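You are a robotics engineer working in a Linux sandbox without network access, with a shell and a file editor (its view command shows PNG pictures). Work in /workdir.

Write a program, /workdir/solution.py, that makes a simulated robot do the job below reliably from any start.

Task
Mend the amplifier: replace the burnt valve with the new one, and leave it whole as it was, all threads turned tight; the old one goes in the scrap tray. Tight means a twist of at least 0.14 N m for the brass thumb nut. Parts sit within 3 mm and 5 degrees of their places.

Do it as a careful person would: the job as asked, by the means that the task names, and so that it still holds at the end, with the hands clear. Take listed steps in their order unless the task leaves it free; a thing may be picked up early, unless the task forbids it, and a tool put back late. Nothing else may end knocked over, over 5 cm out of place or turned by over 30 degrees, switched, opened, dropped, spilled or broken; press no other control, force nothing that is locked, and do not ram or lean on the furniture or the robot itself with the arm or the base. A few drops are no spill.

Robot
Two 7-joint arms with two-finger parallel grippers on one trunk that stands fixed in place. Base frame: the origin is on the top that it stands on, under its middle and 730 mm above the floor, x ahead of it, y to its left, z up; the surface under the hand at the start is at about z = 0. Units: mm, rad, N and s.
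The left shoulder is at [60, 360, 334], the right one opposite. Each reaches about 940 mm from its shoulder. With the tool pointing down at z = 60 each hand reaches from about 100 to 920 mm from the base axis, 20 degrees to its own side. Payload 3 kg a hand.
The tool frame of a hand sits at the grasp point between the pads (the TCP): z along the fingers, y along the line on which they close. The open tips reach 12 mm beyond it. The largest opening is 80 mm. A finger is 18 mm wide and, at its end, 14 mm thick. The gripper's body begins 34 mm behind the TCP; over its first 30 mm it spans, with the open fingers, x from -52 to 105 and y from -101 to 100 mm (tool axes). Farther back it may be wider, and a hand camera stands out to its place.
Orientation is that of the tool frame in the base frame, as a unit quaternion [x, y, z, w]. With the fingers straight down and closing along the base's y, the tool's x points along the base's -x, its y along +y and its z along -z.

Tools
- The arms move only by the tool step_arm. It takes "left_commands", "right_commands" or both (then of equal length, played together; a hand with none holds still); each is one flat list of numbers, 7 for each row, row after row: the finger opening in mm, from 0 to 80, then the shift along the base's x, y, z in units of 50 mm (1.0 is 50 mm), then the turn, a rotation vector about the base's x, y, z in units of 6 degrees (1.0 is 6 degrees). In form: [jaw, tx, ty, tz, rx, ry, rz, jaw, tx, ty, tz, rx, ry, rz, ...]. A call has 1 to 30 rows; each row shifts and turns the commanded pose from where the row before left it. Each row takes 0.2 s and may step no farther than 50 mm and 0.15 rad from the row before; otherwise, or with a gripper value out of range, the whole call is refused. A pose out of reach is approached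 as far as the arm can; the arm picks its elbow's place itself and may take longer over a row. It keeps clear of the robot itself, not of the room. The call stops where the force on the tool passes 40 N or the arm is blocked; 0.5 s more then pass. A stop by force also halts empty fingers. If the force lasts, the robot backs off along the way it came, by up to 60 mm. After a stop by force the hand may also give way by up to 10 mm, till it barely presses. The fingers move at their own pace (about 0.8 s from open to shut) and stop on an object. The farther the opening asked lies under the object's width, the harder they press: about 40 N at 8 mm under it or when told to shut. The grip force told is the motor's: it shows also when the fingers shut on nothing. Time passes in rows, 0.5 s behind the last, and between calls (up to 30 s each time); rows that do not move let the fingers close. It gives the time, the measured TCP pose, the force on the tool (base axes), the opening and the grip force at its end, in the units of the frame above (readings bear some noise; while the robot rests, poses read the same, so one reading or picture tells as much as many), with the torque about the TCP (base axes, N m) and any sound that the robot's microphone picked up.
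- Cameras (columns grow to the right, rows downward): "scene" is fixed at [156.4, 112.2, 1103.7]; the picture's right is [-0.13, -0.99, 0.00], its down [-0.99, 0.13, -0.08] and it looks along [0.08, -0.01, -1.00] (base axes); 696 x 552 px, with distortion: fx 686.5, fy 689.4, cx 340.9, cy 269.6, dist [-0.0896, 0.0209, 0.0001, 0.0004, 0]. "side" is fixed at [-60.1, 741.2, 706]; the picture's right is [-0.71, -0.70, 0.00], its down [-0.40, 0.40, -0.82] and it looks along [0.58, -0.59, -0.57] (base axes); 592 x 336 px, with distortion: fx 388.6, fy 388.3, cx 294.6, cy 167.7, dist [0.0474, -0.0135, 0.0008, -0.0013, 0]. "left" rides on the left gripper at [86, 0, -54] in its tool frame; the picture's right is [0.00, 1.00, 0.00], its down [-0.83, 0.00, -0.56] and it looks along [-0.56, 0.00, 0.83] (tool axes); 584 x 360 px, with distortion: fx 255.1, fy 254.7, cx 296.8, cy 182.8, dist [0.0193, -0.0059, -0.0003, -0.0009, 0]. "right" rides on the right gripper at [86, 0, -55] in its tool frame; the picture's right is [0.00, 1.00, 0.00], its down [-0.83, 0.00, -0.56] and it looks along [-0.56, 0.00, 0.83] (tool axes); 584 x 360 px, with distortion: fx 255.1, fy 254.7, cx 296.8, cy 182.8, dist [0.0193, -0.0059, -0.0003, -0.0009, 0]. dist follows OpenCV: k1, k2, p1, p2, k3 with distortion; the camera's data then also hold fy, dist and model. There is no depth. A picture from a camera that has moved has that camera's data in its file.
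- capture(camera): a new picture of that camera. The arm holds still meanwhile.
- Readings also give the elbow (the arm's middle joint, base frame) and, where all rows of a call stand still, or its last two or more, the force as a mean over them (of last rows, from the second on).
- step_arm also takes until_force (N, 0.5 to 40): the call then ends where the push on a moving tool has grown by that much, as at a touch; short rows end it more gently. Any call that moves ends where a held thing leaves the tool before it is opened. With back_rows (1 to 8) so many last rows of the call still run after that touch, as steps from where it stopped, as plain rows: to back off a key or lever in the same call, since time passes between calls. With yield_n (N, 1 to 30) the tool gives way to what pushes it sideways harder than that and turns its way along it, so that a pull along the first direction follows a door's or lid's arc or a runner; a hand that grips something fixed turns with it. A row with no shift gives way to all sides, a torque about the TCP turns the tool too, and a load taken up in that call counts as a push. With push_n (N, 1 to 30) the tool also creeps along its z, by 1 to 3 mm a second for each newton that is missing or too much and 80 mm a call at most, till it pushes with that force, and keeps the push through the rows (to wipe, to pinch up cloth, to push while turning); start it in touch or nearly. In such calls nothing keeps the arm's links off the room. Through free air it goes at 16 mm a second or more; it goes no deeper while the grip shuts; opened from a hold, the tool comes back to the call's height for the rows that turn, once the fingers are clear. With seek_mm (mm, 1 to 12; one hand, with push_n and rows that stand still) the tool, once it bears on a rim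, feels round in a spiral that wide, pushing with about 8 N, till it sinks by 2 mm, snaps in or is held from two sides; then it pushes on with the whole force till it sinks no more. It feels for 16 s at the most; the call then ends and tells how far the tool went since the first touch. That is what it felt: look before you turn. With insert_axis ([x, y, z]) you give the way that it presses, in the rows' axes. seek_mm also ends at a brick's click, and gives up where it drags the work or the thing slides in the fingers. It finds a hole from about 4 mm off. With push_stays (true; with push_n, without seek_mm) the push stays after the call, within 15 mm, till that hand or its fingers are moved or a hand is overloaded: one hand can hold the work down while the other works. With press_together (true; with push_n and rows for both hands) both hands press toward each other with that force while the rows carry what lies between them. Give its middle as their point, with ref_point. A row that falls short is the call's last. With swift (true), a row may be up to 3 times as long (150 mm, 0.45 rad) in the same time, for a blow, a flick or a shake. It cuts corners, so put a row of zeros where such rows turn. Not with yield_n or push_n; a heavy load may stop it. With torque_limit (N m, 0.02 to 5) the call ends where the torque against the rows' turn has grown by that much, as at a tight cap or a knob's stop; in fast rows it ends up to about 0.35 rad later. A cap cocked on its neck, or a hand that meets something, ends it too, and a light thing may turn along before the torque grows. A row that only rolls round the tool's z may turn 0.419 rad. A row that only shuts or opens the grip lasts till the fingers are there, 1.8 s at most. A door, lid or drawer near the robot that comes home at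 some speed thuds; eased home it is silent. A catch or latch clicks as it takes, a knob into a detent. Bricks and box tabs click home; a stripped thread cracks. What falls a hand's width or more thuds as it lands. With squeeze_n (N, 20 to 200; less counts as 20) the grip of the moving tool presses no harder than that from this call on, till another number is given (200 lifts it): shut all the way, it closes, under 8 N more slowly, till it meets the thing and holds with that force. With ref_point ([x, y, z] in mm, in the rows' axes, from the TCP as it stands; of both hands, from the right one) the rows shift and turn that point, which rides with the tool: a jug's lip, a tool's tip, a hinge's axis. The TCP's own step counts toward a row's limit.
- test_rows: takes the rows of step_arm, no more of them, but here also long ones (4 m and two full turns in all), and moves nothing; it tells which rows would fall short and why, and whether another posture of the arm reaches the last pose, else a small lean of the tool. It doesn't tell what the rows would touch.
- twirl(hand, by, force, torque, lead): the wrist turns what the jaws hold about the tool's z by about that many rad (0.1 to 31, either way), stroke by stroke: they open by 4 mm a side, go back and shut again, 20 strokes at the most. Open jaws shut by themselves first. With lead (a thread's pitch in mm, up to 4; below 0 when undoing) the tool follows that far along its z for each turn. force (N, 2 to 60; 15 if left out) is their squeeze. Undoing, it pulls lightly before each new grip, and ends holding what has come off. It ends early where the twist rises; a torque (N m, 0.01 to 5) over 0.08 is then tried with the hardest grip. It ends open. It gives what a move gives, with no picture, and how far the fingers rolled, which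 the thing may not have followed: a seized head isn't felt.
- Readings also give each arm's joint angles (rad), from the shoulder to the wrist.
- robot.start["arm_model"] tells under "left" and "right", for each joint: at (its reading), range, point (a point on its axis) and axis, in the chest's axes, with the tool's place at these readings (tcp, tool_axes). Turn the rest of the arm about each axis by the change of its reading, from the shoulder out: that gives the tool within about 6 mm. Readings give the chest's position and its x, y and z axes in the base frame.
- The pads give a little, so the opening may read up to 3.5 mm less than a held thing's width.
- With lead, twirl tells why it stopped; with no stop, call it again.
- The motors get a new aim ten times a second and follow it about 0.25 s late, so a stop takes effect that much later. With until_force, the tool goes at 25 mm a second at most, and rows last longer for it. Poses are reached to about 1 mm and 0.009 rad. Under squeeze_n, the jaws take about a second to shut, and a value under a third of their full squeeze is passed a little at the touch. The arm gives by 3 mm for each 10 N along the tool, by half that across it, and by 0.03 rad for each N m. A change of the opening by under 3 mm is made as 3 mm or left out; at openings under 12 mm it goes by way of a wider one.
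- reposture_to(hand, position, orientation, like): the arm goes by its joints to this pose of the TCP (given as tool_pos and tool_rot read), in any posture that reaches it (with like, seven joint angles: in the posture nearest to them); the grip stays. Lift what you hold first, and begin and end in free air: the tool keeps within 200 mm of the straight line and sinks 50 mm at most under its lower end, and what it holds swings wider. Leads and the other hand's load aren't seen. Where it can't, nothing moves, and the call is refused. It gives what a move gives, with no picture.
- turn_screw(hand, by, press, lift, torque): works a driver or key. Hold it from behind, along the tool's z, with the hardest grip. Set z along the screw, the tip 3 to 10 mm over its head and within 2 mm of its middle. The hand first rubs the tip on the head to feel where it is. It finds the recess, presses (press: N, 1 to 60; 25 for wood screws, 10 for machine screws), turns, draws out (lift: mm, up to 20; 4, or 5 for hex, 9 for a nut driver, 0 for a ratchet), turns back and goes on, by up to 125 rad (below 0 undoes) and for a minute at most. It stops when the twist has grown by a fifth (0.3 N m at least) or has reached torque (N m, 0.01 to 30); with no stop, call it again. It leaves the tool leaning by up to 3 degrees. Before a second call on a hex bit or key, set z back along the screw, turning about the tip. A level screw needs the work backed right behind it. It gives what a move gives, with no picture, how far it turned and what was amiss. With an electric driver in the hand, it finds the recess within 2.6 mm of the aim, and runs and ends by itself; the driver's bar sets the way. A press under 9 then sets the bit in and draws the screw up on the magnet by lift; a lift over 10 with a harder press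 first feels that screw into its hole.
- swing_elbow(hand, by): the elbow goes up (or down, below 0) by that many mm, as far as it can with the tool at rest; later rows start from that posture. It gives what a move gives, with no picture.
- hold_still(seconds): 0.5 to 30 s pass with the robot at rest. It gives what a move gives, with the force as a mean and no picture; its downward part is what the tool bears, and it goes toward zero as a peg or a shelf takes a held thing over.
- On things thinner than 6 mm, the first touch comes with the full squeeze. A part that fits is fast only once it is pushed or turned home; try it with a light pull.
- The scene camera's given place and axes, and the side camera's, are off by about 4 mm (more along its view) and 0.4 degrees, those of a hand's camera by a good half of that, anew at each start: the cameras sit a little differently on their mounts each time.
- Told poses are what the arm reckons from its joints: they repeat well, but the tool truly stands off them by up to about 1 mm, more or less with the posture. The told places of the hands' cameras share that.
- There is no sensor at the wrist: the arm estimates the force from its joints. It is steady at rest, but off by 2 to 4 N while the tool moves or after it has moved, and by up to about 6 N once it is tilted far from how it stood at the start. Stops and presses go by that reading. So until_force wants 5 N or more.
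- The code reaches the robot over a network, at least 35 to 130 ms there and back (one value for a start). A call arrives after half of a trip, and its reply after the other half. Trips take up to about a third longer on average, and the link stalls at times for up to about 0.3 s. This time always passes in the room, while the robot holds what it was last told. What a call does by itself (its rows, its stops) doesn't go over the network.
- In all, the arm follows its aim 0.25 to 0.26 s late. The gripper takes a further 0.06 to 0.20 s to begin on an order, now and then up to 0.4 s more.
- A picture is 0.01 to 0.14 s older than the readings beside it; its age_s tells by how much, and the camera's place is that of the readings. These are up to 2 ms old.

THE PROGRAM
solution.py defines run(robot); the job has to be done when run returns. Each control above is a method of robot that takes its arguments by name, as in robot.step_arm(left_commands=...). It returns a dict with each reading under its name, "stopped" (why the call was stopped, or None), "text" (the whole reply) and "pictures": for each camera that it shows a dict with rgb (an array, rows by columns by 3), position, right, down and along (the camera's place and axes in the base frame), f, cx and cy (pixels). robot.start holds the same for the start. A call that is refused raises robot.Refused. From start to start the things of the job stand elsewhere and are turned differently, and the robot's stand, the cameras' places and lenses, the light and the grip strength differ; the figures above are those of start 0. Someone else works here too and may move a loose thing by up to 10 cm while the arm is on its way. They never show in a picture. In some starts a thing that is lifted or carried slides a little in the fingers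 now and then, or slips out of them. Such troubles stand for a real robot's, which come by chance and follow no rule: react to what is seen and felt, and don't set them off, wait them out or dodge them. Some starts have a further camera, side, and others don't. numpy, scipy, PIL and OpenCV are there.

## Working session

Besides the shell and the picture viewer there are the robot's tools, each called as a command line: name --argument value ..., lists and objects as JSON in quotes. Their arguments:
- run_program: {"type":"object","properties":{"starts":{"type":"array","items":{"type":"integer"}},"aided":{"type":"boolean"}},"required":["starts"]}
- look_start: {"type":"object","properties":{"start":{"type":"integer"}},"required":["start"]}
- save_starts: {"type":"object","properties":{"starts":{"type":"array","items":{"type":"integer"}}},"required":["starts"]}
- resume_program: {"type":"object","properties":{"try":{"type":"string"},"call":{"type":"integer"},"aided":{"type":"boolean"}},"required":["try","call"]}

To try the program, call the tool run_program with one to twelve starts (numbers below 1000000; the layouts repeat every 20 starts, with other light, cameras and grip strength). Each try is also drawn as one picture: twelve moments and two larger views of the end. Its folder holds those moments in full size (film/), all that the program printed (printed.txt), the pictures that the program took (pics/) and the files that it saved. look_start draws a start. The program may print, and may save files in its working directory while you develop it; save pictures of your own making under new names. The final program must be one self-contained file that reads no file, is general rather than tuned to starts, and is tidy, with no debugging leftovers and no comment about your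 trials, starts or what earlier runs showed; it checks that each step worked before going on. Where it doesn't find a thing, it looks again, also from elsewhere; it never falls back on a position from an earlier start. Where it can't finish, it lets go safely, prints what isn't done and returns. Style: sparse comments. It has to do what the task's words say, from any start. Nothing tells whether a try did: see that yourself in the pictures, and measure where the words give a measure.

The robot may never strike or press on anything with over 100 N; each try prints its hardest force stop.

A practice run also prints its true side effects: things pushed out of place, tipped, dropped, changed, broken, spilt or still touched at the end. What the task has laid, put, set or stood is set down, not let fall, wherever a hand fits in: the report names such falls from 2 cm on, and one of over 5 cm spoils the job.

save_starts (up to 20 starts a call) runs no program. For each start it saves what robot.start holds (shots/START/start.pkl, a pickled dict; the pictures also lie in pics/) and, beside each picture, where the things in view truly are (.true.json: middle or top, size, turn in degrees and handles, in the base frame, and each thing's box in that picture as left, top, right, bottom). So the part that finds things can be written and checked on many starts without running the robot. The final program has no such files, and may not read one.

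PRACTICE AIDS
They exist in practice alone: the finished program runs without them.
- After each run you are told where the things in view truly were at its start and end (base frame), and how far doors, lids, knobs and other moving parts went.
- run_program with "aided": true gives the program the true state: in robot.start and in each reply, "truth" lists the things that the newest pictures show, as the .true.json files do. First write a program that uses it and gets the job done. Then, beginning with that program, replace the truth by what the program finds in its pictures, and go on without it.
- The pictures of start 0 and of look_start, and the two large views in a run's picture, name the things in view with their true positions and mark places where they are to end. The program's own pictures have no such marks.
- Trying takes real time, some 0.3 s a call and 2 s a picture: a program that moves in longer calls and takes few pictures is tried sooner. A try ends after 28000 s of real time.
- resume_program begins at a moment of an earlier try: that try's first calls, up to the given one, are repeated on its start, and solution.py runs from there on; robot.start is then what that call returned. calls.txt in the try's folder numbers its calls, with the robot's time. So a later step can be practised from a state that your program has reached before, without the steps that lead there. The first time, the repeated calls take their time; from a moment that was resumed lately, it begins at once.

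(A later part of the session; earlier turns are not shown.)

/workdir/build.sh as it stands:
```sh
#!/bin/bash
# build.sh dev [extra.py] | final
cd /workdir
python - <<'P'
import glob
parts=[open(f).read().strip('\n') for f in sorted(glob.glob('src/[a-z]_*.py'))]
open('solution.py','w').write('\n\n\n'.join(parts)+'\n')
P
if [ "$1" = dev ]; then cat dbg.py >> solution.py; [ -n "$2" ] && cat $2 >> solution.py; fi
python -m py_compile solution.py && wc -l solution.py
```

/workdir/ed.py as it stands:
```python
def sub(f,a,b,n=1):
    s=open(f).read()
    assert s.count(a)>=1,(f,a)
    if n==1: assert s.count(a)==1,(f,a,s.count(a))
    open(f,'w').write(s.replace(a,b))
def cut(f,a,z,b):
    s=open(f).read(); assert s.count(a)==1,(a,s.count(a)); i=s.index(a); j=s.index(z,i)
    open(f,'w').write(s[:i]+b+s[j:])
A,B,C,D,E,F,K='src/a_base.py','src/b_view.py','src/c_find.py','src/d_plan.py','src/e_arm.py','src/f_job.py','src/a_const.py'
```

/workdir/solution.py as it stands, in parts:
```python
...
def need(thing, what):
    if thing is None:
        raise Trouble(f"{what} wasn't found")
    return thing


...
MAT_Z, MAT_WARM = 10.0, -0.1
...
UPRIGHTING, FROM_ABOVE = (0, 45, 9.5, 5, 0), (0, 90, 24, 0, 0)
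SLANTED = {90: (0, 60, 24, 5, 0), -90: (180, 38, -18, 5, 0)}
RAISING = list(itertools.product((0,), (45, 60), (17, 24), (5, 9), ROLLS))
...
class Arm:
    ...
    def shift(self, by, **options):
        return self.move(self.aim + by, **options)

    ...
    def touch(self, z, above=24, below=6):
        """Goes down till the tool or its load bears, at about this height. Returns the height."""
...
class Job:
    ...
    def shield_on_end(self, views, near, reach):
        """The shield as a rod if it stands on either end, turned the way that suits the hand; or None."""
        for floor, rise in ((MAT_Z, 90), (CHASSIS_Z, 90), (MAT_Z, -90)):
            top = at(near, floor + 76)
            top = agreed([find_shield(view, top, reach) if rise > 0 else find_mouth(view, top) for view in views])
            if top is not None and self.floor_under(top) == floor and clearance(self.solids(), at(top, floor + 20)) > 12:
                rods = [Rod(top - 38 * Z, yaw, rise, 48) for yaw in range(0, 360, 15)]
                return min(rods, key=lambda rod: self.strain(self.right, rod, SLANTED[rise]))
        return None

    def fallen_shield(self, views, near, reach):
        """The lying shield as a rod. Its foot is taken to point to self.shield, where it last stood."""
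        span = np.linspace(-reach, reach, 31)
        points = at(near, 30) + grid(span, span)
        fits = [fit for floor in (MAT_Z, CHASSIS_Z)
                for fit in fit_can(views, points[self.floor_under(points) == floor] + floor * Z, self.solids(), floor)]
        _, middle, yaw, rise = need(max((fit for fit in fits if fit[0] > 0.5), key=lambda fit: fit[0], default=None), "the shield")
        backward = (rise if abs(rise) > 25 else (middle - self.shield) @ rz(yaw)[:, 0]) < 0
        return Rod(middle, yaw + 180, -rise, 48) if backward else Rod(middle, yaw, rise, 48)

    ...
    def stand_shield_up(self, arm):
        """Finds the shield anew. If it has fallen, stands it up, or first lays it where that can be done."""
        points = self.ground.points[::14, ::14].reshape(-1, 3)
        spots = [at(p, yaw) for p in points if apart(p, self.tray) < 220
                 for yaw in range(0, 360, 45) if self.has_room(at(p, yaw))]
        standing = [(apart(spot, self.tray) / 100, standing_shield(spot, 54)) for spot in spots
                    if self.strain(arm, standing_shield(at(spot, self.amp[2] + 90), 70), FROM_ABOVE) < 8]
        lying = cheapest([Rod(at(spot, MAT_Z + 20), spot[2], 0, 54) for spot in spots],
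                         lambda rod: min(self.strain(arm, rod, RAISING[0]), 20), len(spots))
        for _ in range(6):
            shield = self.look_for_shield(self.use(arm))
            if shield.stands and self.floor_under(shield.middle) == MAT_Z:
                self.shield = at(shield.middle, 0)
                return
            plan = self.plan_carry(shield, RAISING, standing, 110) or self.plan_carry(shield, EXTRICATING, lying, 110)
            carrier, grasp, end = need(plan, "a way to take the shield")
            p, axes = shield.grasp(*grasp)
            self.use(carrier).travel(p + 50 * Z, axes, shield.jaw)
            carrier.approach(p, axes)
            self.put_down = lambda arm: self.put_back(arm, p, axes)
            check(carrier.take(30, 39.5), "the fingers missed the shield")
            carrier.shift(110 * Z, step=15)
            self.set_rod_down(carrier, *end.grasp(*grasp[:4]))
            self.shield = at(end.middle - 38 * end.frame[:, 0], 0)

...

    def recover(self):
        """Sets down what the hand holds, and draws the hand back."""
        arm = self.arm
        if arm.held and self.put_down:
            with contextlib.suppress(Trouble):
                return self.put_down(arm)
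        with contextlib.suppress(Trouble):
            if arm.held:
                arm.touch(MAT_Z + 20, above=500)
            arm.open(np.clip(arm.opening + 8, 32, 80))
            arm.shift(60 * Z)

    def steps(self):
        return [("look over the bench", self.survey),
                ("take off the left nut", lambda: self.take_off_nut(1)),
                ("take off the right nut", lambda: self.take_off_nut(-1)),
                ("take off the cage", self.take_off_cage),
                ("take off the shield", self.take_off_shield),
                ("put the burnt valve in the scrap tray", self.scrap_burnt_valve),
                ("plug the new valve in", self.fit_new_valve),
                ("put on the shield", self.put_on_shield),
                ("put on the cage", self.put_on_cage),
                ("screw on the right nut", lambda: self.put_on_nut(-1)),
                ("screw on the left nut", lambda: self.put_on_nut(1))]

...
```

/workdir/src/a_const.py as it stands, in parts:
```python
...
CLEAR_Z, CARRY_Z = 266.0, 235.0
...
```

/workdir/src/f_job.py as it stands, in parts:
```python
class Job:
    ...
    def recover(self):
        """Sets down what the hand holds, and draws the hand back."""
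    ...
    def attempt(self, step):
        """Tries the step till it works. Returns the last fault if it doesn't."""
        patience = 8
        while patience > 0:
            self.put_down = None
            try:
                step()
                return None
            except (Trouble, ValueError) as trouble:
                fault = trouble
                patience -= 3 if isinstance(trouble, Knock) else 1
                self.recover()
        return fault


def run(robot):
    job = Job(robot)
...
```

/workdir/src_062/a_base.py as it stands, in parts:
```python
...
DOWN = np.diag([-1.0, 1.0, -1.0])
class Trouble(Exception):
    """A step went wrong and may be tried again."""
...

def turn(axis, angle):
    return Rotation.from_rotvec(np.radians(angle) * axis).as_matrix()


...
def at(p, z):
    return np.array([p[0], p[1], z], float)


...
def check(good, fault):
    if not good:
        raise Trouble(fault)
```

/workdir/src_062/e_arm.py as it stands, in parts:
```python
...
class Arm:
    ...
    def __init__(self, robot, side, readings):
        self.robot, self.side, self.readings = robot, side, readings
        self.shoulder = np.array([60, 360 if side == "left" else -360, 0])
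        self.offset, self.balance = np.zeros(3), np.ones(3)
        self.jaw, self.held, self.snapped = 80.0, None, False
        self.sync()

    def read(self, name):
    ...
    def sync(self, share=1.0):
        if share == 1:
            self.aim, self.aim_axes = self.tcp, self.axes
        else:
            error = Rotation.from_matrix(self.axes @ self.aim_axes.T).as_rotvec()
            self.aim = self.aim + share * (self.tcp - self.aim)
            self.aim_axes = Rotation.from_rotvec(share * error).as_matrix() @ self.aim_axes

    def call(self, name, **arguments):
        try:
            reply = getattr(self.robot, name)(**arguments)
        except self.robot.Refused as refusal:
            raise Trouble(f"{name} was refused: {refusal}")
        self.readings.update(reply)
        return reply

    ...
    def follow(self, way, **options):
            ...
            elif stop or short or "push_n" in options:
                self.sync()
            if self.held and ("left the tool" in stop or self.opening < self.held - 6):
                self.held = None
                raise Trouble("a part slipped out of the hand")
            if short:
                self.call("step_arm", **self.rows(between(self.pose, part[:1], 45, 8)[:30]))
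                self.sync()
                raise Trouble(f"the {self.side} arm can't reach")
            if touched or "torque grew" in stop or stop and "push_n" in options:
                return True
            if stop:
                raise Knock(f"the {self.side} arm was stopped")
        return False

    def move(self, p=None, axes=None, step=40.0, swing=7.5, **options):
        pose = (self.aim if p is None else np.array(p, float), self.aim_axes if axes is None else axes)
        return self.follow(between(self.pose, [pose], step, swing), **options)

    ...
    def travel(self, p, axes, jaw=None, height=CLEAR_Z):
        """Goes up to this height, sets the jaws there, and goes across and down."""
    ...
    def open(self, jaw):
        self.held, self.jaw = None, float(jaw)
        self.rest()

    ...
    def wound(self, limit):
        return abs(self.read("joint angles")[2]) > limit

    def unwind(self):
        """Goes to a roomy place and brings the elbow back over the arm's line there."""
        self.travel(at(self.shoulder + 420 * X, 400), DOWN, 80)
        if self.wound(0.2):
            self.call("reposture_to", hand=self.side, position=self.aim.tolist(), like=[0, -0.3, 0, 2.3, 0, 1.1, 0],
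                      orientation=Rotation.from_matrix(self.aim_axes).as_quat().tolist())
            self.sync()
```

resume_program --try "062_start1000" --call 287 --aided true

```text
start 1000: the program ran to its end; ended at 613 s after 101 calls; force stops 0; side effects: none; picture: runs/065_start1000/film.png
truly, at the start (base frame, mm): valve cage middle [352.0, 125.0, 117.0], turned -90.0 degrees; new valve middle [389.0, 397.0, 25.0], turned -123.0 degrees; output valve middle [352.0, 125.0, 93.0], turned -90.0 degrees; rectifier valve middle [352.0, 69.0, 90.0], turned -90.0 degrees; valve shield middle [352.0, 181.0, 98.0], turned -90.0 degrees; brass thumb nut middle [352.0, 249.0, 70.0], turned -90.0 degrees; brass thumb nut middle [352.0, 1.0, 70.0], turned -90.0 degrees; scrap tray top [440.0, -165.0, 14.0], turned -90.0 degrees; leaflet middle [604.0, 125.0, 143.0], turned -90.0 degrees; scrap tray middle [440.0, -165.0, 24.0], turned -90.0 degrees; amplifier chassis middle [385.0, 125.0, 66.0], turned -90.0 degrees; blue job board middle [440.0, 125.0, 13.0], turned -90.0 degrees
truly, at the end (base frame, mm): valve cage middle [243.0, -140.0, 67.0], turned -90.0 degrees; new valve middle [353.0, 181.0, 88.0], turned -89.0 degrees; output valve middle [352.0, 125.0, 93.0], turned -90.0 degrees; rectifier valve middle [352.0, 69.0, 90.0], turned -90.0 degrees; valve shield middle [352.0, 181.0, 98.0], turned -68.0 degrees; brass thumb nut middle [382.0, 258.0, 67.0], turned -19.0 degrees; brass thumb nut middle [381.0, -4.0, 67.0], turned -89.0 degrees; burnt valve middle [435.0, -170.0, 28.0], turned -152.0 degrees; scrap tray top [440.0, -165.0, 14.0], turned -90.0 degrees
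! 288 ['put_on_shield', 'take_shield'] the shield wasn't found
```

```bash
cd /workdir; d=$(ls -d runs/*_start1000 | tail -1); echo $d; grep -E "TRUTH|plan_carry |TROUBLE|heard|= (touch|shield_on|fallen)|/grip|/approach" $d/log.txt | sed -E 's/ T \[[^]]*\]//; s/ j \[[^]]*\]//; s/ +/ /g' | cut -c1-200 | tail -n +2
```

```text
runs/065_start1000
!!! TROUBLE ("the shield wasn't found",) ['attempt', 'put_on_shield', 'take_shield', 'need']
 = shield_on_end None <- ['[400. -60. 40.]']
 = fallen_shield Rod[392. 50. 80.][0.31 0.95 0. ] <- ['[400. -60. 40.]']
 = shield_on_end None <- ['[392. 50. 80.]']
 = fallen_shield Rod[391.8 50.5 80. ][0.29 0.96 0. ] <- ['[392. 50. 80.]']
 = plan_carry None <- []
 = plan_carry (left, (180, 20, -28, 12.5, -22), Rod[ 576. -236. 30.][-0. -1. 0.]) <- []
311 499.4 l put_on_shield/stand_shield_up/approach {'until_force': 9} at [379. 21. 91.1] F [1.5 1. 1.2] op 48.0 0.0 
312 500.6 l stand_shield_up/take/grip {'squeeze_n': 30} at [378.9 20.9 91.3] F [1.6 1.1 1.3] op 38.6 29.0 
 = touch 42.2 <- []
 TRUTH [('new valve', [354.0, 181.0, 88.0], -89.0, 2), ('valve shield', [576.0, -238.0, 30.0], -180.0, 90)]
 = shield_on_end None <- ['[ 576. -198. 40.]']
 = fallen_shield Rod[ 576. -238.8 30. ][ 0.02 -1. 0. ] <- ['[ 576. -198. 40.]']
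 = shield_on_end None <- ['[ 576. -238.75 30. ]']
 = fallen_shield Rod[ 576. -240.2 30. ][ 0. -1. 0.] <- ['[ 576. -238.75 30. ]']
 = plan_carry (right, (0, 45, 17, 5, 0), Rod[ 548. -152. 48.][0. 0. 1.]) <- []
338 550.0 r put_on_shield/stand_shield_up/approach {'until_force': 9} at [ 576.3 -261.5 33.8] F [-0.3 0.9 0.6] op 48.0 0.1 
339 551.2 r stand_shield_up/take/grip {'squeeze_n': 30} at [ 576.3 -261.5 33.9] F [-0.4 0.9 0.9] op 39.4 29.8 
 = touch 71.8 <- []
 TRUTH [('valve shield', [548.0, -151.0, 48.0], -68.0, 0)]
 = shield_on_end Rod[ 547.6 -152. 48. ][0. 0. 1.] <- ['[ 548. -152. 40.]']
364 585.7 r put_on_shield/take_shield/approach {'until_force': 9} at [ 547.7 -152.1 71.5] F [-0.1 -1.6 1.1] op 57.1 0.1 
365 587.3 r take_shield/take/grip {'squeeze_n': 30} at [ 547.8 -151.9 72.6] F [-0.3 -1.7 2.9] op 39.4 29.6 
 = touch 124.0 <- []
374 603.7 r attempt/put_on_shield/press_home {'push_n': 14.4} at [352.7 180.9 123. ] F [-1.3 -5.2 12.8] op 39.4 29.6 ['heard: snap']
```

```bash
cd /workdir; cat > /tmp/inj3.py <<'E'
_done = set()
def _k(robot, n): return int(abs(robot.start['left_tool_pos'][0]) * 10) % n
_ssd = Job.set_shield_down
def _ssd2(self, arm):
    if 's' not in _done:
        _done.add('s')
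        f = 0.12 + 0.09 * _k(arm.robot, 9); print('drop at', round(f, 2))
        arm.move(at(arm.aim, CARRY_Z), step=20)
        arm.move(arm.aim + f * (at(self.shield, CARRY_Z) - arm.aim))
        arm.open(60)
        raise Trouble('test drop')
    return _ssd(self, arm)
Job.set_shield_down = _ssd2
_steps = Job.steps
Job.steps = lambda self: _steps(self)[:8]
E
./build.sh dev /tmp/inj3.py
```

```text
1656 solution.py
```

run_program --starts '[212,213,214,215,216,217,218,219]' --aided true

```text
start 212: the program ran to its end; ended at 619 s after 398 calls; force stops 0; side effects: none; picture: runs/066_start212/film.png
truly, at the start (base frame, mm): valve cage middle [352.0, 75.0, 117.0], turned -90.0 degrees; new valve middle [253.0, 147.0, 25.0], turned -111.0 degrees; output valve middle [352.0, 75.0, 93.0], turned -90.0 degrees; rectifier valve middle [352.0, 19.0, 90.0], turned -90.0 degrees; valve shield middle [352.0, 131.0, 98.0], turned -90.0 degrees; brass thumb nut middle [352.0, 199.0, 70.0], turned -90.0 degrees; brass thumb nut middle [352.0, -49.0, 70.0], turned -90.0 degrees; scrap tray top [439.0, -215.0, 14.0], turned -90.0 degrees; leaflet middle [604.0, 75.0, 143.0], turned -90.0 degrees; scrap tray middle [439.0, -215.0, 24.0], turned -90.0 degrees; amplifier chassis middle [385.0, 75.0, 66.0], turned -90.0 degrees; blue job board middle [440.0, 75.0, 13.0], turned -90.0 degrees
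truly, at the end (base frame, mm): valve cage middle [244.0, -166.0, 67.0], turned -90.0 degrees; new valve middle [353.0, 131.0, 88.0], turned -93.0 degrees; output valve middle [353.0, 75.0, 93.0], turned -90.0 degrees; rectifier valve middle [353.0, 19.0, 90.0], turned -90.0 degrees; valve shield middle [353.0, 131.0, 98.0], turned -173.0 degrees; brass thumb nut middle [385.0, 208.0, 67.0], turned -80.0 degrees; brass thumb nut middle [385.0, -57.0, 67.0], turned 29.0 degrees; burnt valve middle [439.0, -221.0, 28.0], turned -157.0 degrees; scrap tray top [439.0, -215.0, 14.0], turned -90.0 degrees
drop at 0.75
! 174 ['take_off_shield'] a part slipped out of the hand
! 340 ['put_on_shield', 'take_shield'] the shield wasn't found

start 213: the program ran to its end; ended at 678 s after 441 calls; force stops 0; side effects: none; picture: runs/066_start213/film.png
truly, at the start (base frame, mm): valve cage middle [352.0, 75.0, 117.0], turned -90.0 degrees; new valve middle [297.0, 283.0, 25.0], turned 60.0 degrees; output valve middle [352.0, 75.0, 93.0], turned -90.0 degrees; rectifier valve middle [352.0, 19.0, 90.0], turned -90.0 degrees; valve shield middle [352.0, 131.0, 98.0], turned -90.0 degrees; brass thumb nut middle [352.0, 199.0, 70.0], turned -90.0 degrees; brass thumb nut middle [352.0, -49.0, 70.0], turned -90.0 degrees; scrap tray top [439.0, -215.0, 14.0], turned -90.0 degrees; leaflet middle [604.0, 75.0, 143.0], turned -90.0 degrees
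truly, at the end (base frame, mm): valve cage middle [244.0, -167.0, 67.0], turned -90.0 degrees; new valve middle [353.0, 131.0, 88.0], turned -90.0 degrees; output valve middle [353.0, 75.0, 93.0], turned -90.0 degrees; rectifier valve middle [353.0, 19.0, 90.0], turned -90.0 degrees; valve shield middle [388.0, 22.0, 80.0], turned -4.0 degrees; brass thumb nut middle [384.0, 207.0, 67.0], turned -5.0 degrees; brass thumb nut middle [382.0, -58.0, 67.0], turned 62.0 degrees; burnt valve middle [435.0, -222.0, 28.0], turned -155.0 degrees; scrap tray top [439.0, -215.0, 14.0], turned -90.0 degrees
drop at 0.21
! 162 ['take_off_shield'] test drop
! 236 ['fit_new_valve', 'stand_valve_up'] the new valve has moved
! 341 ['put_on_shield', 'take_shield'] the shield wasn't found
! 360 ['put_on_shield', 'stand_shield_up'] a way to take the shield wasn't found
! 370 ['put_on_shield', 'stand_shield_up'] the shield wasn't found
! 383 ['put_on_shield', 'stand_shield_up'] the shield wasn't found
! 399 ['put_on_shield', 'stand_shield_up'] a way to take the shield wasn't found
! 409 ['put_on_shield', 'stand_shield_up'] the shield wasn't found
! 422 ['put_on_shield', 'stand_shield_up'] the shield wasn't found
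! 439 ['put_on_shield', 'stand_shield_up'] a way to take the shield wasn't found
Stopped because a way to take the shield wasn't found. Not done: put on the shield

start 214: the program ran to its end; ended at 667 s after 410 calls; force stops 0; side effects: none; picture: runs/066_start214/film.png
truly, at the start (base frame, mm): valve cage middle [352.0, 75.0, 117.0], turned -90.0 degrees; new valve middle [356.0, 353.0, 25.0], turned 150.0 degrees; output valve middle [352.0, 75.0, 93.0], turned -90.0 degrees; rectifier valve middle [352.0, 19.0, 90.0], turned -90.0 degrees; valve shield middle [352.0, 131.0, 98.0], turned -90.0 degrees; brass thumb nut middle [352.0, 199.0, 70.0], turned -90.0 degrees; brass thumb nut middle [352.0, -49.0, 70.0], turned -90.0 degrees; scrap tray top [439.0, -215.0, 14.0], turned -90.0 degrees; leaflet middle [604.0, 75.0, 143.0], turned -90.0 degrees; scrap tray middle [439.0, -215.0, 24.0], turned -90.0 degrees; amplifier chassis middle [385.0, 75.0, 66.0], turned -90.0 degrees; blue job board middle [440.0, 75.0, 13.0], turned -90.0 degrees
truly, at the end (base frame, mm): valve cage middle [244.0, -162.0, 67.0], turned -90.0 degrees; new valve middle [353.0, 131.0, 88.0], turned -89.0 degrees; output valve middle [353.0, 75.0, 93.0], turned -90.0 degrees; rectifier valve middle [353.0, 19.0, 90.0], turned -90.0 degrees; valve shield middle [409.0, 108.0, 98.0], turned -108.0 degrees; brass thumb nut middle [386.0, 202.0, 67.0], turned -30.0 degrees; brass thumb nut middle [382.0, -59.0, 67.0], turned -36.0 degrees; burnt valve middle [422.0, -219.0, 29.0], turned -163.0 degrees; scrap tray top [439.0, -215.0, 14.0], turned -90.0 degrees
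drop at 0.21
! 155 ['take_off_shield'] test drop
! 170 ['scrap_burnt_valve', 'reach_into_socket'] something was in the way of the fingers
! 300 ['fit_new_valve', 'plug_valve_in'] the new valve doesn't go into its socket
! 353 ['put_on_shield', 'take_shield'] the shield wasn't found
! 362 ['put_on_shield', 'stand_shield_up'] the shield wasn't found
! 372 ['put_on_shield', 'stand_shield_up'] the shield wasn't found
! 378 ['put_on_shield', 'stand_shield_up'] the shield wasn't found
! 384 ['put_on_shield', 'stand_shield_up'] the shield wasn't found
! 390 ['put_on_shield', 'stand_shield_up'] the shield wasn't found
! 396 ['put_on_shield', 'stand_shield_up'] the shield wasn't found
! 406 ['put_on_shield', 'stand_shield_up'] the shield wasn't found
Stopped because the shield wasn't found. Not done: put on the shield

start 215: the program ran to its end; ended at 526 s after 355 calls; force stops 0; side effects: none; picture: runs/066_start215/film.png
truly, at the start (base frame, mm): valve cage middle [352.0, 75.0, 117.0], turned -90.0 degrees; new valve middle [432.0, 372.0, 25.0], turned -25.0 degrees; output valve middle [352.0, 75.0, 93.0], turned -90.0 degrees; rectifier valve middle [352.0, 19.0, 90.0], turned -90.0 degrees; valve shield middle [352.0, 131.0, 98.0], turned -90.0 degrees; brass thumb nut middle [352.0, 199.0, 70.0], turned -90.0 degrees; brass thumb nut middle [352.0, -49.0, 70.0], turned -90.0 degrees; scrap tray top [439.0, -215.0, 14.0], turned -90.0 degrees; leaflet middle [604.0, 75.0, 143.0], turned -90.0 degrees; scrap tray middle [439.0, -215.0, 24.0], turned -90.0 degrees
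truly, at the end (base frame, mm): valve cage middle [244.0, -165.0, 67.0], turned -90.0 degrees; new valve middle [353.0, 130.0, 87.0], turned -89.0 degrees; output valve middle [352.0, 75.0, 93.0], turned -90.0 degrees; rectifier valve middle [352.0, 19.0, 90.0], turned -90.0 degrees; valve shield middle [390.0, 78.0, 80.0], turned -179.0 degrees; brass thumb nut middle [382.0, 207.0, 67.0], turned -131.0 degrees; brass thumb nut middle [380.0, -57.0, 67.0], turned 140.0 degrees; burnt valve middle [437.0, -221.0, 28.0], turned -149.0 degrees; scrap tray top [439.0, -215.0, 14.0], turned -90.0 degrees
drop at 0.39
! 162 ['take_off_shield'] test drop
! 289 ['put_on_shield', 'take_shield'] the shield wasn't found
! 302 ['put_on_shield', 'stand_shield_up'] the shield wasn't found
! 312 ['put_on_shield', 'stand_shield_up'] the shield wasn't found
! 318 ['put_on_shield', 'stand_shield_up'] the shield wasn't found
! 329 ['put_on_shield', 'stand_shield_up'] the shield wasn't found
! 339 ['put_on_shield', 'stand_shield_up'] the shield wasn't found
! 345 ['put_on_shield', 'stand_shield_up'] the shield wasn't found
! 351 ['put_on_shield', 'stand_shield_up'] the shield wasn't found
Stopped because the shield wasn't found. Not done: put on the shield

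start 216: the program ran to its end; ended at 578 s after 370 calls; force stops 0; side effects: none; picture: runs/066_start216/film.png
truly, at the start (base frame, mm): valve cage middle [352.0, 75.0, 117.0], turned -90.0 degrees; new valve middle [392.0, 295.0, 25.0], turned 93.0 degrees; output valve middle [352.0, 75.0, 93.0], turned -90.0 degrees; rectifier valve middle [352.0, 19.0, 90.0], turned -90.0 degrees; valve shield middle [352.0, 131.0, 98.0], turned -90.0 degrees; brass thumb nut middle [352.0, 199.0, 70.0], turned -90.0 degrees; brass thumb nut middle [353.0, -49.0, 70.0], turned -90.0 degrees; scrap tray top [440.0, -215.0, 14.0], turned -90.0 degrees; leaflet middle [604.0, 75.0, 143.0], turned -90.0 degrees; amplifier chassis middle [385.0, 75.0, 66.0], turned -90.0 degrees
truly, at the end (base frame, mm): valve cage middle [246.0, -165.0, 67.0], turned -90.0 degrees; new valve middle [353.0, 131.0, 87.0], turned -89.0 degrees; output valve middle [353.0, 75.0, 93.0], turned -90.0 degrees; rectifier valve middle [352.0, 19.0, 90.0], turned -90.0 degrees; valve shield middle [426.0, 16.0, 116.0], turned -85.0 degrees; brass thumb nut middle [380.0, 207.0, 67.0], turned 69.0 degrees; brass thumb nut middle [381.0, -58.0, 67.0], turned -131.0 degrees; burnt valve middle [435.0, -202.0, 29.0], turned -71.0 degrees; scrap tray top [439.0, -214.0, 14.0], turned -90.0 degrees
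drop at 0.48
! 162 ['take_off_shield'] test drop
! 295 ['put_on_shield', 'take_shield'] the shield wasn't found
! 308 ['put_on_shield', 'stand_shield_up'] the shield wasn't found
! 318 ['put_on_shield', 'stand_shield_up'] the shield wasn't found
! 329 ['put_on_shield', 'stand_shield_up'] the shield wasn't found
! 339 ['put_on_shield', 'stand_shield_up'] the shield wasn't found
! 349 ['put_on_shield', 'stand_shield_up'] the shield wasn't found
! 355 ['put_on_shield', 'stand_shield_up'] the shield wasn't found
! 366 ['put_on_shield', 'stand_shield_up'] the shield wasn't found
Stopped because the shield wasn't found. Not done: put on the shield

start 217: the program ran to its end; ended at 535 s after 360 calls; force stops 0; side effects: none; picture: runs/066_start217/film.png
truly, at the start (base frame, mm): valve cage middle [352.0, 125.0, 117.0], turned -90.0 degrees; new valve middle [410.0, 442.0, 25.0], turned 84.0 degrees; output valve middle [352.0, 125.0, 93.0], turned -90.0 degrees; rectifier valve middle [352.0, 69.0, 90.0], turned -90.0 degrees; valve shield middle [352.0, 181.0, 98.0], turned -90.0 degrees; brass thumb nut middle [352.0, 249.0, 70.0], turned -90.0 degrees; brass thumb nut middle [352.0, 1.0, 70.0], turned -90.0 degrees; scrap tray top [439.0, -165.0, 14.0], turned -90.0 degrees; leaflet middle [604.0, 125.0, 143.0], turned -90.0 degrees; scrap tray middle [439.0, -165.0, 24.0], turned -90.0 degrees; amplifier chassis middle [385.0, 125.0, 66.0], turned -90.0 degrees; blue job board middle [440.0, 125.0, 13.0], turned -90.0 degrees
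truly, at the end (base frame, mm): valve cage middle [245.0, -146.0, 67.0], turned -90.0 degrees; new valve middle [353.0, 181.0, 87.0], turned -89.0 degrees; output valve middle [353.0, 125.0, 93.0], turned -90.0 degrees; rectifier valve middle [353.0, 69.0, 90.0], turned -90.0 degrees; valve shield middle [401.0, 58.0, 98.0], turned 156.0 degrees; brass thumb nut middle [381.0, 260.0, 67.0], turned -167.0 degrees; brass thumb nut middle [380.0, -5.0, 67.0], turned 50.0 degrees; burnt valve middle [434.0, -170.0, 28.0], turned -153.0 degrees; scrap tray top [439.0, -165.0, 14.0], turned -90.0 degrees
drop at 0.3
! 169 ['take_off_shield'] test drop
! 296 ['put_on_shield', 'take_shield'] the shield wasn't found
! 305 ['put_on_shield', 'stand_shield_up'] the shield wasn't found
! 315 ['put_on_shield', 'stand_shield_up'] the shield wasn't found
! 321 ['put_on_shield', 'stand_shield_up'] the shield wasn't found
! 327 ['put_on_shield', 'stand_shield_up'] the shield wasn't found
! 333 ['put_on_shield', 'stand_shield_up'] the shield wasn't found
! 346 ['put_on_shield', 'stand_shield_up'] the shield wasn't found
! 356 ['put_on_shield', 'stand_shield_up'] the shield wasn't found
Stopped because the shield wasn't found. Not done: put on the shield

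start 218: the program ran to its end; ended at 558 s after 387 calls; force stops 0; side effects: none; picture: runs/066_start218/film.png
truly, at the start (base frame, mm): valve cage middle [352.0, 125.0, 117.0], turned -90.0 degrees; new valve middle [376.0, 413.0, 25.0], turned -143.0 degrees; output valve middle [352.0, 125.0, 93.0], turned -90.0 degrees; rectifier valve middle [352.0, 69.0, 90.0], turned -90.0 degrees; valve shield middle [352.0, 181.0, 98.0], turned -90.0 degrees; brass thumb nut middle [352.0, 249.0, 70.0], turned -90.0 degrees; brass thumb nut middle [352.0, 1.0, 70.0], turned -90.0 degrees; scrap tray top [439.0, -165.0, 14.0], turned -90.0 degrees; scrap tray middle [439.0, -165.0, 24.0], turned -90.0 degrees; leaflet middle [604.0, 125.0, 143.0], turned -90.0 degrees; amplifier chassis middle [385.0, 125.0, 66.0], turned -90.0 degrees; blue job board middle [440.0, 125.0, 13.0], turned -90.0 degrees
truly, at the end (base frame, mm): valve cage middle [244.0, -138.0, 67.0], turned -90.0 degrees; new valve middle [353.0, 181.0, 87.0], turned -88.0 degrees; output valve middle [353.0, 125.0, 93.0], turned -90.0 degrees; rectifier valve middle [353.0, 69.0, 90.0], turned -90.0 degrees; valve shield middle [424.0, 155.0, 118.0], turned -90.0 degrees; brass thumb nut middle [382.0, 257.0, 67.0], turned 31.0 degrees; brass thumb nut middle [382.0, -7.0, 67.0], turned -19.0 degrees; burnt valve middle [432.0, -162.0, 28.0], turned -152.0 degrees; scrap tray top [440.0, -165.0, 14.0], turned -90.0 degrees
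drop at 0.21
! 165 ['take_off_shield'] test drop
! 219 ['fit_new_valve', 'stand_valve_up'] the new valve has moved
! 321 ['put_on_shield', 'take_shield'] the shield wasn't found
! 334 ['put_on_shield', 'stand_shield_up'] the shield wasn't found
! 344 ['put_on_shield', 'stand_shield_up'] the shield wasn't found
! 350 ['put_on_shield', 'stand_shield_up'] the shield wasn't found
! 361 ['put_on_shield', 'stand_shield_up'] the shield wasn't found
! 371 ['put_on_shield', 'stand_shield_up'] the shield wasn't found
! 377 ['put_on_shield', 'stand_shield_up'] the shield wasn't found
! 383 ['put_on_shield', 'stand_shield_up'] the shield wasn't found
Stopped because the shield wasn't found. Not done: put on the shield

start 219: the program ran to its end; ended at 530 s after 347 calls; force stops 0; side effects: none; picture: runs/066_start219/film.png
truly, at the start (base frame, mm): valve cage middle [352.0, 75.0, 117.0], turned -90.0 degrees; new valve middle [341.0, 285.0, 25.0], turned 145.0 degrees; output valve middle [352.0, 75.0, 93.0], turned -90.0 degrees; rectifier valve middle [352.0, 19.0, 90.0], turned -90.0 degrees; valve shield middle [352.0, 131.0, 98.0], turned -90.0 degrees; brass thumb nut middle [352.0, 199.0, 70.0], turned -90.0 degrees; brass thumb nut middle [352.0, -49.0, 70.0], turned -90.0 degrees; scrap tray top [439.0, -215.0, 14.0], turned -90.0 degrees; leaflet middle [604.0, 75.0, 143.0], turned -90.0 degrees; scrap tray middle [439.0, -215.0, 24.0], turned -90.0 degrees
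truly, at the end (base frame, mm): valve cage middle [244.0, -167.0, 67.0], turned -90.0 degrees; new valve middle [353.0, 131.0, 87.0], turned -90.0 degrees; output valve middle [353.0, 75.0, 93.0], turned -90.0 degrees; rectifier valve middle [353.0, 19.0, 90.0], turned -90.0 degrees; valve shield middle [550.0, -209.0, 48.0], turned 165.0 degrees; brass thumb nut middle [387.0, 205.0, 67.0], turned 125.0 degrees; brass thumb nut middle [385.0, -57.0, 67.0], turned -59.0 degrees; burnt valve middle [437.0, -226.0, 28.0], turned -158.0 degrees; scrap tray top [440.0, -215.0, 14.0], turned -90.0 degrees; scrap tray middle [440.0, -215.0, 24.0], turned -90.0 degrees; leaflet middle [604.0, 75.0, 143.0], turned -90.0 degrees; amplifier chassis middle [386.0, 75.0, 66.0], turned -90.0 degrees; blue job board middle [440.0, 75.0, 13.0], turned -90.0 degrees
drop at 0.57
! 156 ['take_off_shield'] test drop
! 286 ['put_on_shield', 'take_shield'] the shield wasn't found
! 310 ['put_on_shield', 'stand_shield_up'] the right arm can't reach
! 313 ['recover'] the right arm can't reach
! 315 ['put_on_shield', 'stand_shield_up'] the right arm can't reach
! 318 ['recover'] the right arm can't reach
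! 320 ['put_on_shield', 'stand_shield_up'] the right arm can't reach
! 323 ['recover'] the right arm can't reach
! 325 ['put_on_shield', 'stand_shield_up'] the right arm can't reach
! 328 ['recover'] the right arm can't reach
! 330 ['put_on_shield', 'stand_shield_up'] the right arm can't reach
! 333 ['recover'] the right arm can't reach
! 335 ['put_on_shield', 'stand_shield_up'] the right arm can't reach
! 338 ['recover'] the right arm can't reach
! 340 ['put_on_shield', 'stand_shield_up'] the right arm can't reach
! 343 ['recover'] the right arm can't reach
Stopped because the right arm can't reach. Not done: put on the shield
! 345 ['unwind', 'travel'] the right arm can't reach
! 347 ['unwind', 'travel'] the right arm can't reach
```

```bash
cd /workdir; awk '/^[0-9]+ /{n=$1} n>=296&&n<=314' runs/066_start219/log.txt | grep -v " PIC " | sed -E 's/ T \[[^]]*\]//; s/ F \[[^]]*\]//; s/ +/ /g' | cut -c1-330
```

```text
297 462.6 r stand_shield_up/travel/fly at [379.8 -9. 267.3] op 48.0 0.0 j [ 0.96 -0.2 -0.22 2.55 0.71 0.67 -1.63] 
298 463.8 r stand_shield_up/travel/fly at [379.8 -8.7 169.5] op 48.0 0.1 j [ 1. 0.04 -0.22 2.54 1.05 0.53 -1.97] 
299 466.4 r put_on_shield/stand_shield_up/approach {'until_force': 9} at [379.7 -9. 119.8] op 48.0 0.0 j [ 0.98 0.18 -0.18 2.5 1.25 0.5 -2.16] 
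300 467.7 r stand_shield_up/take/grip {'squeeze_n': 30} at [379.7 -9. 119.8] op 39.8 29.7 j [ 0.98 0.18 -0.18 2.5 1.25 0.5 -2.16] 
301 469.9 r attempt/put_on_shield/stand_shield_up at [379.7 -9.3 229.8] op 39.8 29.9 j [ 0.95 -0.12 -0.2 2.56 0.82 0.61 -1.75] 
302 473.7 r stand_shield_up/set_rod_down/fly at [ 546.5 -208.4 110.2] op 39.8 29.2 j [ 0.99 0.46 -0.48 2.21 2.33 -0.11 -1.76] 
303 474.7 r stand_shield_up/set_rod_down/fly at [ 546. -208.1 93.4] op 39.8 30.1 j [ 1.07 0.52 -0.56 2.21 2.38 -0.05 -1.76] 
304 475.5 r set_rod_down/g/touch at [ 546. -208.1 93.4] op 39.8 29.8 j [ 1.07 0.52 -0.56 2.21 2.38 -0.05 -1.76] 
305 477.5 r set_rod_down/g/touch {'until_force': 5.5} at [ 546.5 -208.2 69.4] op 39.8 30.0 j [ 1.11 0.6 -0.6 2.2 2.41 0.01 -1.74] ['stopped in row 6 (right hand): the force on the tool changed by as much as was asked; the commanded pose now l']
 = touch 69.4 <- []
306 478.5 r stand_shield_up/set_rod_down/open at [ 545.4 -208.3 69.3] op 56.9 0.0 j [ 1.12 0.6 -0.6 2.21 2.42 0.01 -1.75] 
307 479.5 r put_on_shield/stand_shield_up/set_rod_down at [ 545.7 -208.3 129.4] op 56.9 0.0 j [ 0.98 0.4 -0.45 2.24 2.25 -0.15 -1.69] 
308 481.8 r unwind/travel/fly at [ 545.8 -208.3 265.5] op 56.9 0.1 j [ 0.27 0.14 0.22 2.07 2.6 -0.52 -2.25] 
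309 482.9 r unwind/travel/fly at [ 538.1 -225. 280. ] op 80.0 0.1 j [ 0.52 0.12 -0.13 2.04 2.85 -0.57 -2.54] ['right hand out of reach, approached as far as the arm can: row 1 (row 1: joint 5, 6 at its end (1 is at the sh']
310 483.8 r unwind/travel/fly at [ 545.6 -208.4 265.9] op 80.0 0.0 j [ 0.58 0.14 -0.14 2.05 2.73 -0.5 -2.37] 
!!! TROUBLE ("the right arm can't reach",) ['attempt', 'put_on_shield', 'stand_shield_up', 'look_for_shield', 'unwind', 'travel', 'fly']
311 484.6 r attempt/recover/open at [ 545.8 -207.6 265.5] op 80.0 0.0 j [ 0.59 0.14 -0.14 2.05 2.73 -0.5 -2.37] 
312 486.0 r attempt/recover at [ 545.5 -208.5 303.8] op 80.0 0.0 j [ 0.92 0.11 -0.52 2. 2.86 -0.57 -2.52] ['right hand out of reach, approached as far as the arm can: row 2 (row 2: joint 5, 6 at its end (1 is at the sh']
313 486.9 r attempt/recover at [ 545.2 -208.8 265.7] op 80.0 0.0 j [ 0.9 0.16 -0.5 2.05 2.86 -0.49 -2.5 ] 
!!! TROUBLE ("the right arm can't reach",) ['attempt', 'recover']
314 489.8 r unwind/travel/fly at [ 538.4 -224.4 278.9] op 80.0 0.0 j [ 0.62 0.12 -0.25 2.03 2.88 -0.56 -2.56] ['right hand out of reach, approached as far as the arm can: row 1 (row 1: joint 5, 6 at its end (1 is at the sh']
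```

```bash
cd /workdir; cat > t.py <<'E'
from ed import *
sub(A,'''def turn(axis''','''class OutOfReach(Trouble):
    """An arm can't go on in its posture."""


def turn(axis''')
sub(E,'''raise Trouble(f"the {self.side} arm can't reach")''','''raise OutOfReach(f"the {self.side} arm can't reach")''')
cut(E,'''        """Goes to a roomy place and brings''','''            self.sync()\n''' if False else '''            self.call("reposture_to"''','''        """Goes to a roomy place and brings the elbow back over the arm's line there."""
        home, stuck = at(self.shoulder + 420 * X, 400), False
        try:
            self.travel(home, DOWN, 80)
        except OutOfReach:
            stuck = True
            check(self.aim[2] > CARRY_Z - 20, f"the {self.side} arm can't get clear")
        if stuck or self.wound(0.2):
''')
sub(E,'''position=self.aim.tolist(), like=[0, -0.3, 0, 2.3, 0, 1.1, 0],
                      orientation=Rotation.from_matrix(self.aim_axes).as_quat().tolist())''','''position=home.tolist(), like=[0, -0.3, 0, 2.3, 0, 1.1, 0],
                      orientation=Rotation.from_matrix(DOWN).as_quat().tolist())''')
sub(F,'''                self.recover()
''','''                self.recover()
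                if isinstance(trouble, OutOfReach):
                    with contextlib.suppress(Trouble):
                        self.arm.unwind()
''')
E
python t.py; tail -22 src/e_arm.py; ./res.sh 066_start219 7 8
```

```text
        """Grips, and tells whether a thing of this width is between the fingers."""
        if abs(self.grip(force) - width) < 3:
            self.held, self.snapped = self.opening, False
        return self.held is not None

    def wound(self, limit):
        return abs(self.read("joint angles")[2]) > limit

    def unwind(self):
        """Goes to a roomy place and brings the elbow back over the arm's line there."""
        home, stuck = at(self.shoulder + 420 * X, 400), False
        try:
            self.travel(home, DOWN, 80)
        except OutOfReach:
            stuck = True
            check(self.aim[2] > CARRY_Z - 20, f"the {self.side} arm can't get clear")
        if stuck or self.wound(0.2):
            self.call("reposture_to", hand=self.side, position=home.tolist(), like=[0, -0.3, 0, 2.3, 0, 1.1, 0],
                      orientation=Rotation.from_matrix(DOWN).as_quat().tolist())
            self.sync()


1654 solution.py
STATE 7 call 276
```

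resume_program --try "066_start219" --call 276 --aided true

```text
start 219: the program ran to its end; ended at 526 s after 61 calls; force stops 0; side effects: none; picture: runs/067_start219/film.png
truly, at the start (base frame, mm): valve cage middle [352.0, 75.0, 117.0], turned -90.0 degrees; new valve middle [341.0, 285.0, 25.0], turned 145.0 degrees; output valve middle [352.0, 75.0, 93.0], turned -90.0 degrees; rectifier valve middle [352.0, 19.0, 90.0], turned -90.0 degrees; valve shield middle [352.0, 131.0, 98.0], turned -90.0 degrees; brass thumb nut middle [352.0, 199.0, 70.0], turned -90.0 degrees; brass thumb nut middle [352.0, -49.0, 70.0], turned -90.0 degrees; scrap tray top [439.0, -215.0, 14.0], turned -90.0 degrees; leaflet middle [604.0, 75.0, 143.0], turned -90.0 degrees; scrap tray middle [439.0, -215.0, 24.0], turned -90.0 degrees
truly, at the end (base frame, mm): valve cage middle [244.0, -167.0, 67.0], turned -90.0 degrees; new valve middle [353.0, 131.0, 87.0], turned -90.0 degrees; output valve middle [353.0, 75.0, 93.0], turned -90.0 degrees; rectifier valve middle [353.0, 19.0, 90.0], turned -90.0 degrees; valve shield middle [353.0, 131.0, 98.0], turned 165.0 degrees; brass thumb nut middle [387.0, 205.0, 67.0], turned 125.0 degrees; brass thumb nut middle [385.0, -57.0, 67.0], turned -59.0 degrees; burnt valve middle [437.0, -226.0, 28.0], turned -158.0 degrees; scrap tray top [440.0, -215.0, 14.0], turned -90.0 degrees
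! 286 ['put_on_shield', 'take_shield'] the shield wasn't found
! 310 ['put_on_shield', 'stand_shield_up'] the right arm can't reach
```

```bash
cd /workdir; d=$(ls -d runs/*_start219 | tail -1); echo $d; grep -E "TROUBLE|reposture|heard|= (shield_on|fallen|plan_c)" $d/log.txt | sed -E 's/ T \[[^]]*\]//; s/ +/ /g' | cut -c1-200
```

```text
runs/067_start219
280 431.1 l use/park/unwind reposture_to at [480.2 360.4 400.5] F [ 0.5 1.1 -0.2] op 80.0 0.1 j [-0. -0.43 0. 2.34 0. 1.24 -0.01] 
!!! TROUBLE ("the shield wasn't found",) ['attempt', 'put_on_shield', 'take_shield', 'need']
 = shield_on_end Rod[378.5 -6.8 98. ][-0. 0. 1.] <- ['[ 400. -110. 40.]']
 = plan_carry (right, (0, 60, 17, 5, 0), Rod[ 548. -208. 48.][0. 0. 1.]) <- []
!!! TROUBLE ("the right arm can't reach",) ['attempt', 'put_on_shield', 'stand_shield_up', 'look_for_shield', 'unwind', 'travel', 'fly']
311 486.6 r stand_shield_up/look_for_shield/unwind reposture_to at [ 479.8 -360.6 399.8] F [ 1.4 1.1 -1. ] op 80.0 0.1 j [-0.01 -0.44 0. 2.34 0. 1.23 -0. ] 
 = shield_on_end Rod[ 547.8 -208.3 48. ][0. 0. 1.] <- ['[ 548. -208. 40.]']
332 517.3 r attempt/put_on_shield/press_home {'push_n': 14.4} at [352. 131.4 122.1] F [-4. -3.7 13.9] op 39.8 29.5 j [ 0.57 0.43 0.46 2.13 -0.31 0.64 -0.33] ['heard: snap']
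```

```bash
cd /workdir; cat > t.py <<'E'
from ed import *
sub(F,'''        _, middle, yaw, rise = need(max((fit for fit in fits if fit[0] > 0.5), key=lambda fit: fit[0], default=None), "the shield")
''','''        check(any(fit[0] > 0.5 for fit in fits), "the shield wasn't found")
        _, middle, yaw, rise = max(fits, key=lambda fit: fit[0])
''')
sub(F,'''                self.recover()
                if isinstance(trouble, OutOfReach):
                    with contextlib.suppress(Trouble):
                        self.arm.unwind()
''','''                self.recover(isinstance(trouble, OutOfReach))
''')
cut(F,'''    def recover(self):''','''    def steps(self):''','''    def recover(self, cramped):
        """Sets down what the hand holds and draws the hand back; a cramped arm then takes a new posture."""
        arm, clear = self.arm, False
        if arm.held and self.put_down:
            with contextlib.suppress(Trouble):
                self.put_down(arm)
                clear = True
        if not clear:
            with contextlib.suppress(Trouble):
                if arm.held:
                    arm.touch(MAT_Z + 20, above=500)
                arm.open(np.clip(arm.opening + 8, 32, 80))
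                arm.shift(60 * Z)
        if cramped:
            with contextlib.suppress(Trouble):
                arm.unwind()

''')
sub(D,'''SLANTED = {''','''ON_END = {''')
sub(F,'SLANTED[rise]','ON_END[rise]')
sub(F,'''        """Finds the shield anew. If it has fallen, stands it up, or first lays it where that can be done."""''','''        """Finds the shield anew and stands it on the mat, if need be after laying it where that can be done."""''')
E
python t.py; ./build.sh final; awk 'length>126{print FILENAME": "FNR": "length}' solution.py; sed -n '/def floor_under/,/def take_shield/p' solution.py
```

```text
1538 solution.py
    def floor_under(self, points):
        return np.where(beyond(self.amp, CHASSIS, points) < 0, CHASSIS_Z, MAT_Z)

    def shield_on_end(self, views, near, reach):
        """The shield as a rod if it stands on either end, turned the way that suits the hand; or None."""
        for floor, rise in ((MAT_Z, 90), (CHASSIS_Z, 90), (MAT_Z, -90)):
            top = at(near, floor + 76)
            top = agreed([find_shield(view, top, reach) if rise > 0 else find_mouth(view, top) for view in views])
            if top is not None and self.floor_under(top) == floor and clearance(self.solids(), at(top, floor + 20)) > 12:
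                rods = [Rod(top - 38 * Z, yaw, rise, 48) for yaw in range(0, 360, 15)]
                return min(rods, key=lambda rod: self.strain(self.right, rod, ON_END[rise]))
        return None

    def fallen_shield(self, views, near, reach):
        """The lying shield as a rod. Its foot is taken to point to self.shield, where it last stood."""
        span = np.linspace(-reach, reach, 31)
        points = at(near, 30) + grid(span, span)
        fits = [fit for floor in (MAT_Z, CHASSIS_Z)
                for fit in fit_can(views, points[self.floor_under(points) == floor] + floor * Z, self.solids(), floor)]
        check(any(fit[0] > 0.5 for fit in fits), "the shield wasn't found")
        _, middle, yaw, rise = max(fits, key=lambda fit: fit[0])
        backward = (rise if abs(rise) > 25 else (middle - self.shield) @ rz(yaw)[:, 0]) < 0
        return Rod(middle, yaw + 180, -rise, 48) if backward else Rod(middle, yaw, rise, 48)

    def look_for_shield(self, arm):
        middle = at(self.shield, 40)
        if arm.wound(0.4):
            arm.unwind()
        for reach, height in ((150, 390), (45, 350)):
            eye = self.roomy(at(middle, height) + 30 * X + next(self.asides))
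            views = [arm.look_down(eye + side * Y, target=middle) for side in (-70, 70)]
            shield = self.shield_on_end(views, middle, 0.8 * reach) or self.fallen_shield(views, middle, reach)
            middle = shield.middle
            if shield.stands:
                break
        return shield

    def stand_shield_up(self, arm):
        """Finds the shield anew and stands it on the mat, if need be after laying it where that can be done."""
        points = self.ground.points[::14, ::14].reshape(-1, 3)
        spots = [at(p, yaw) for p in points if apart(p, self.tray) < 220
                 for yaw in range(0, 360, 45) if self.has_room(at(p, yaw))]
        standing = [(apart(spot, self.tray) / 100, standing_shield(spot, 54)) for spot in spots
                    if self.strain(arm, standing_shield(at(spot, self.amp[2] + 90), 70), FROM_ABOVE) < 8]
        lying = cheapest([Rod(at(spot, MAT_Z + 20), spot[2], 0, 54) for spot in spots],
                         lambda rod: min(self.strain(arm, rod, RAISING[0]), 20), len(spots))
        for _ in range(6):
            shield = self.look_for_shield(self.use(arm))
            if shield.stands and self.floor_under(shield.middle) == MAT_Z:
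                self.shield = at(shield.middle, 0)
                return
            plan = self.plan_carry(shield, RAISING, standing, 110) or self.plan_carry(shield, EXTRICATING, lying, 110)
            carrier, grasp, end = need(plan, "a way to take the shield")
            p, axes = shield.grasp(*grasp)
            self.use(carrier).travel(p + 50 * Z, axes, shield.jaw)
            carrier.approach(p, axes)
            self.put_down = lambda arm: self.put_back(arm, p, axes)
            check(carrier.take(30, 39.5), "the fingers missed the shield")
            carrier.shift(110 * Z, step=15)
            self.set_rod_down(carrier, *end.grasp(*grasp[:4]))
            self.shield = at(end.middle - 38 * end.frame[:, 0], 0)

    def take_shield(self, arm):
```

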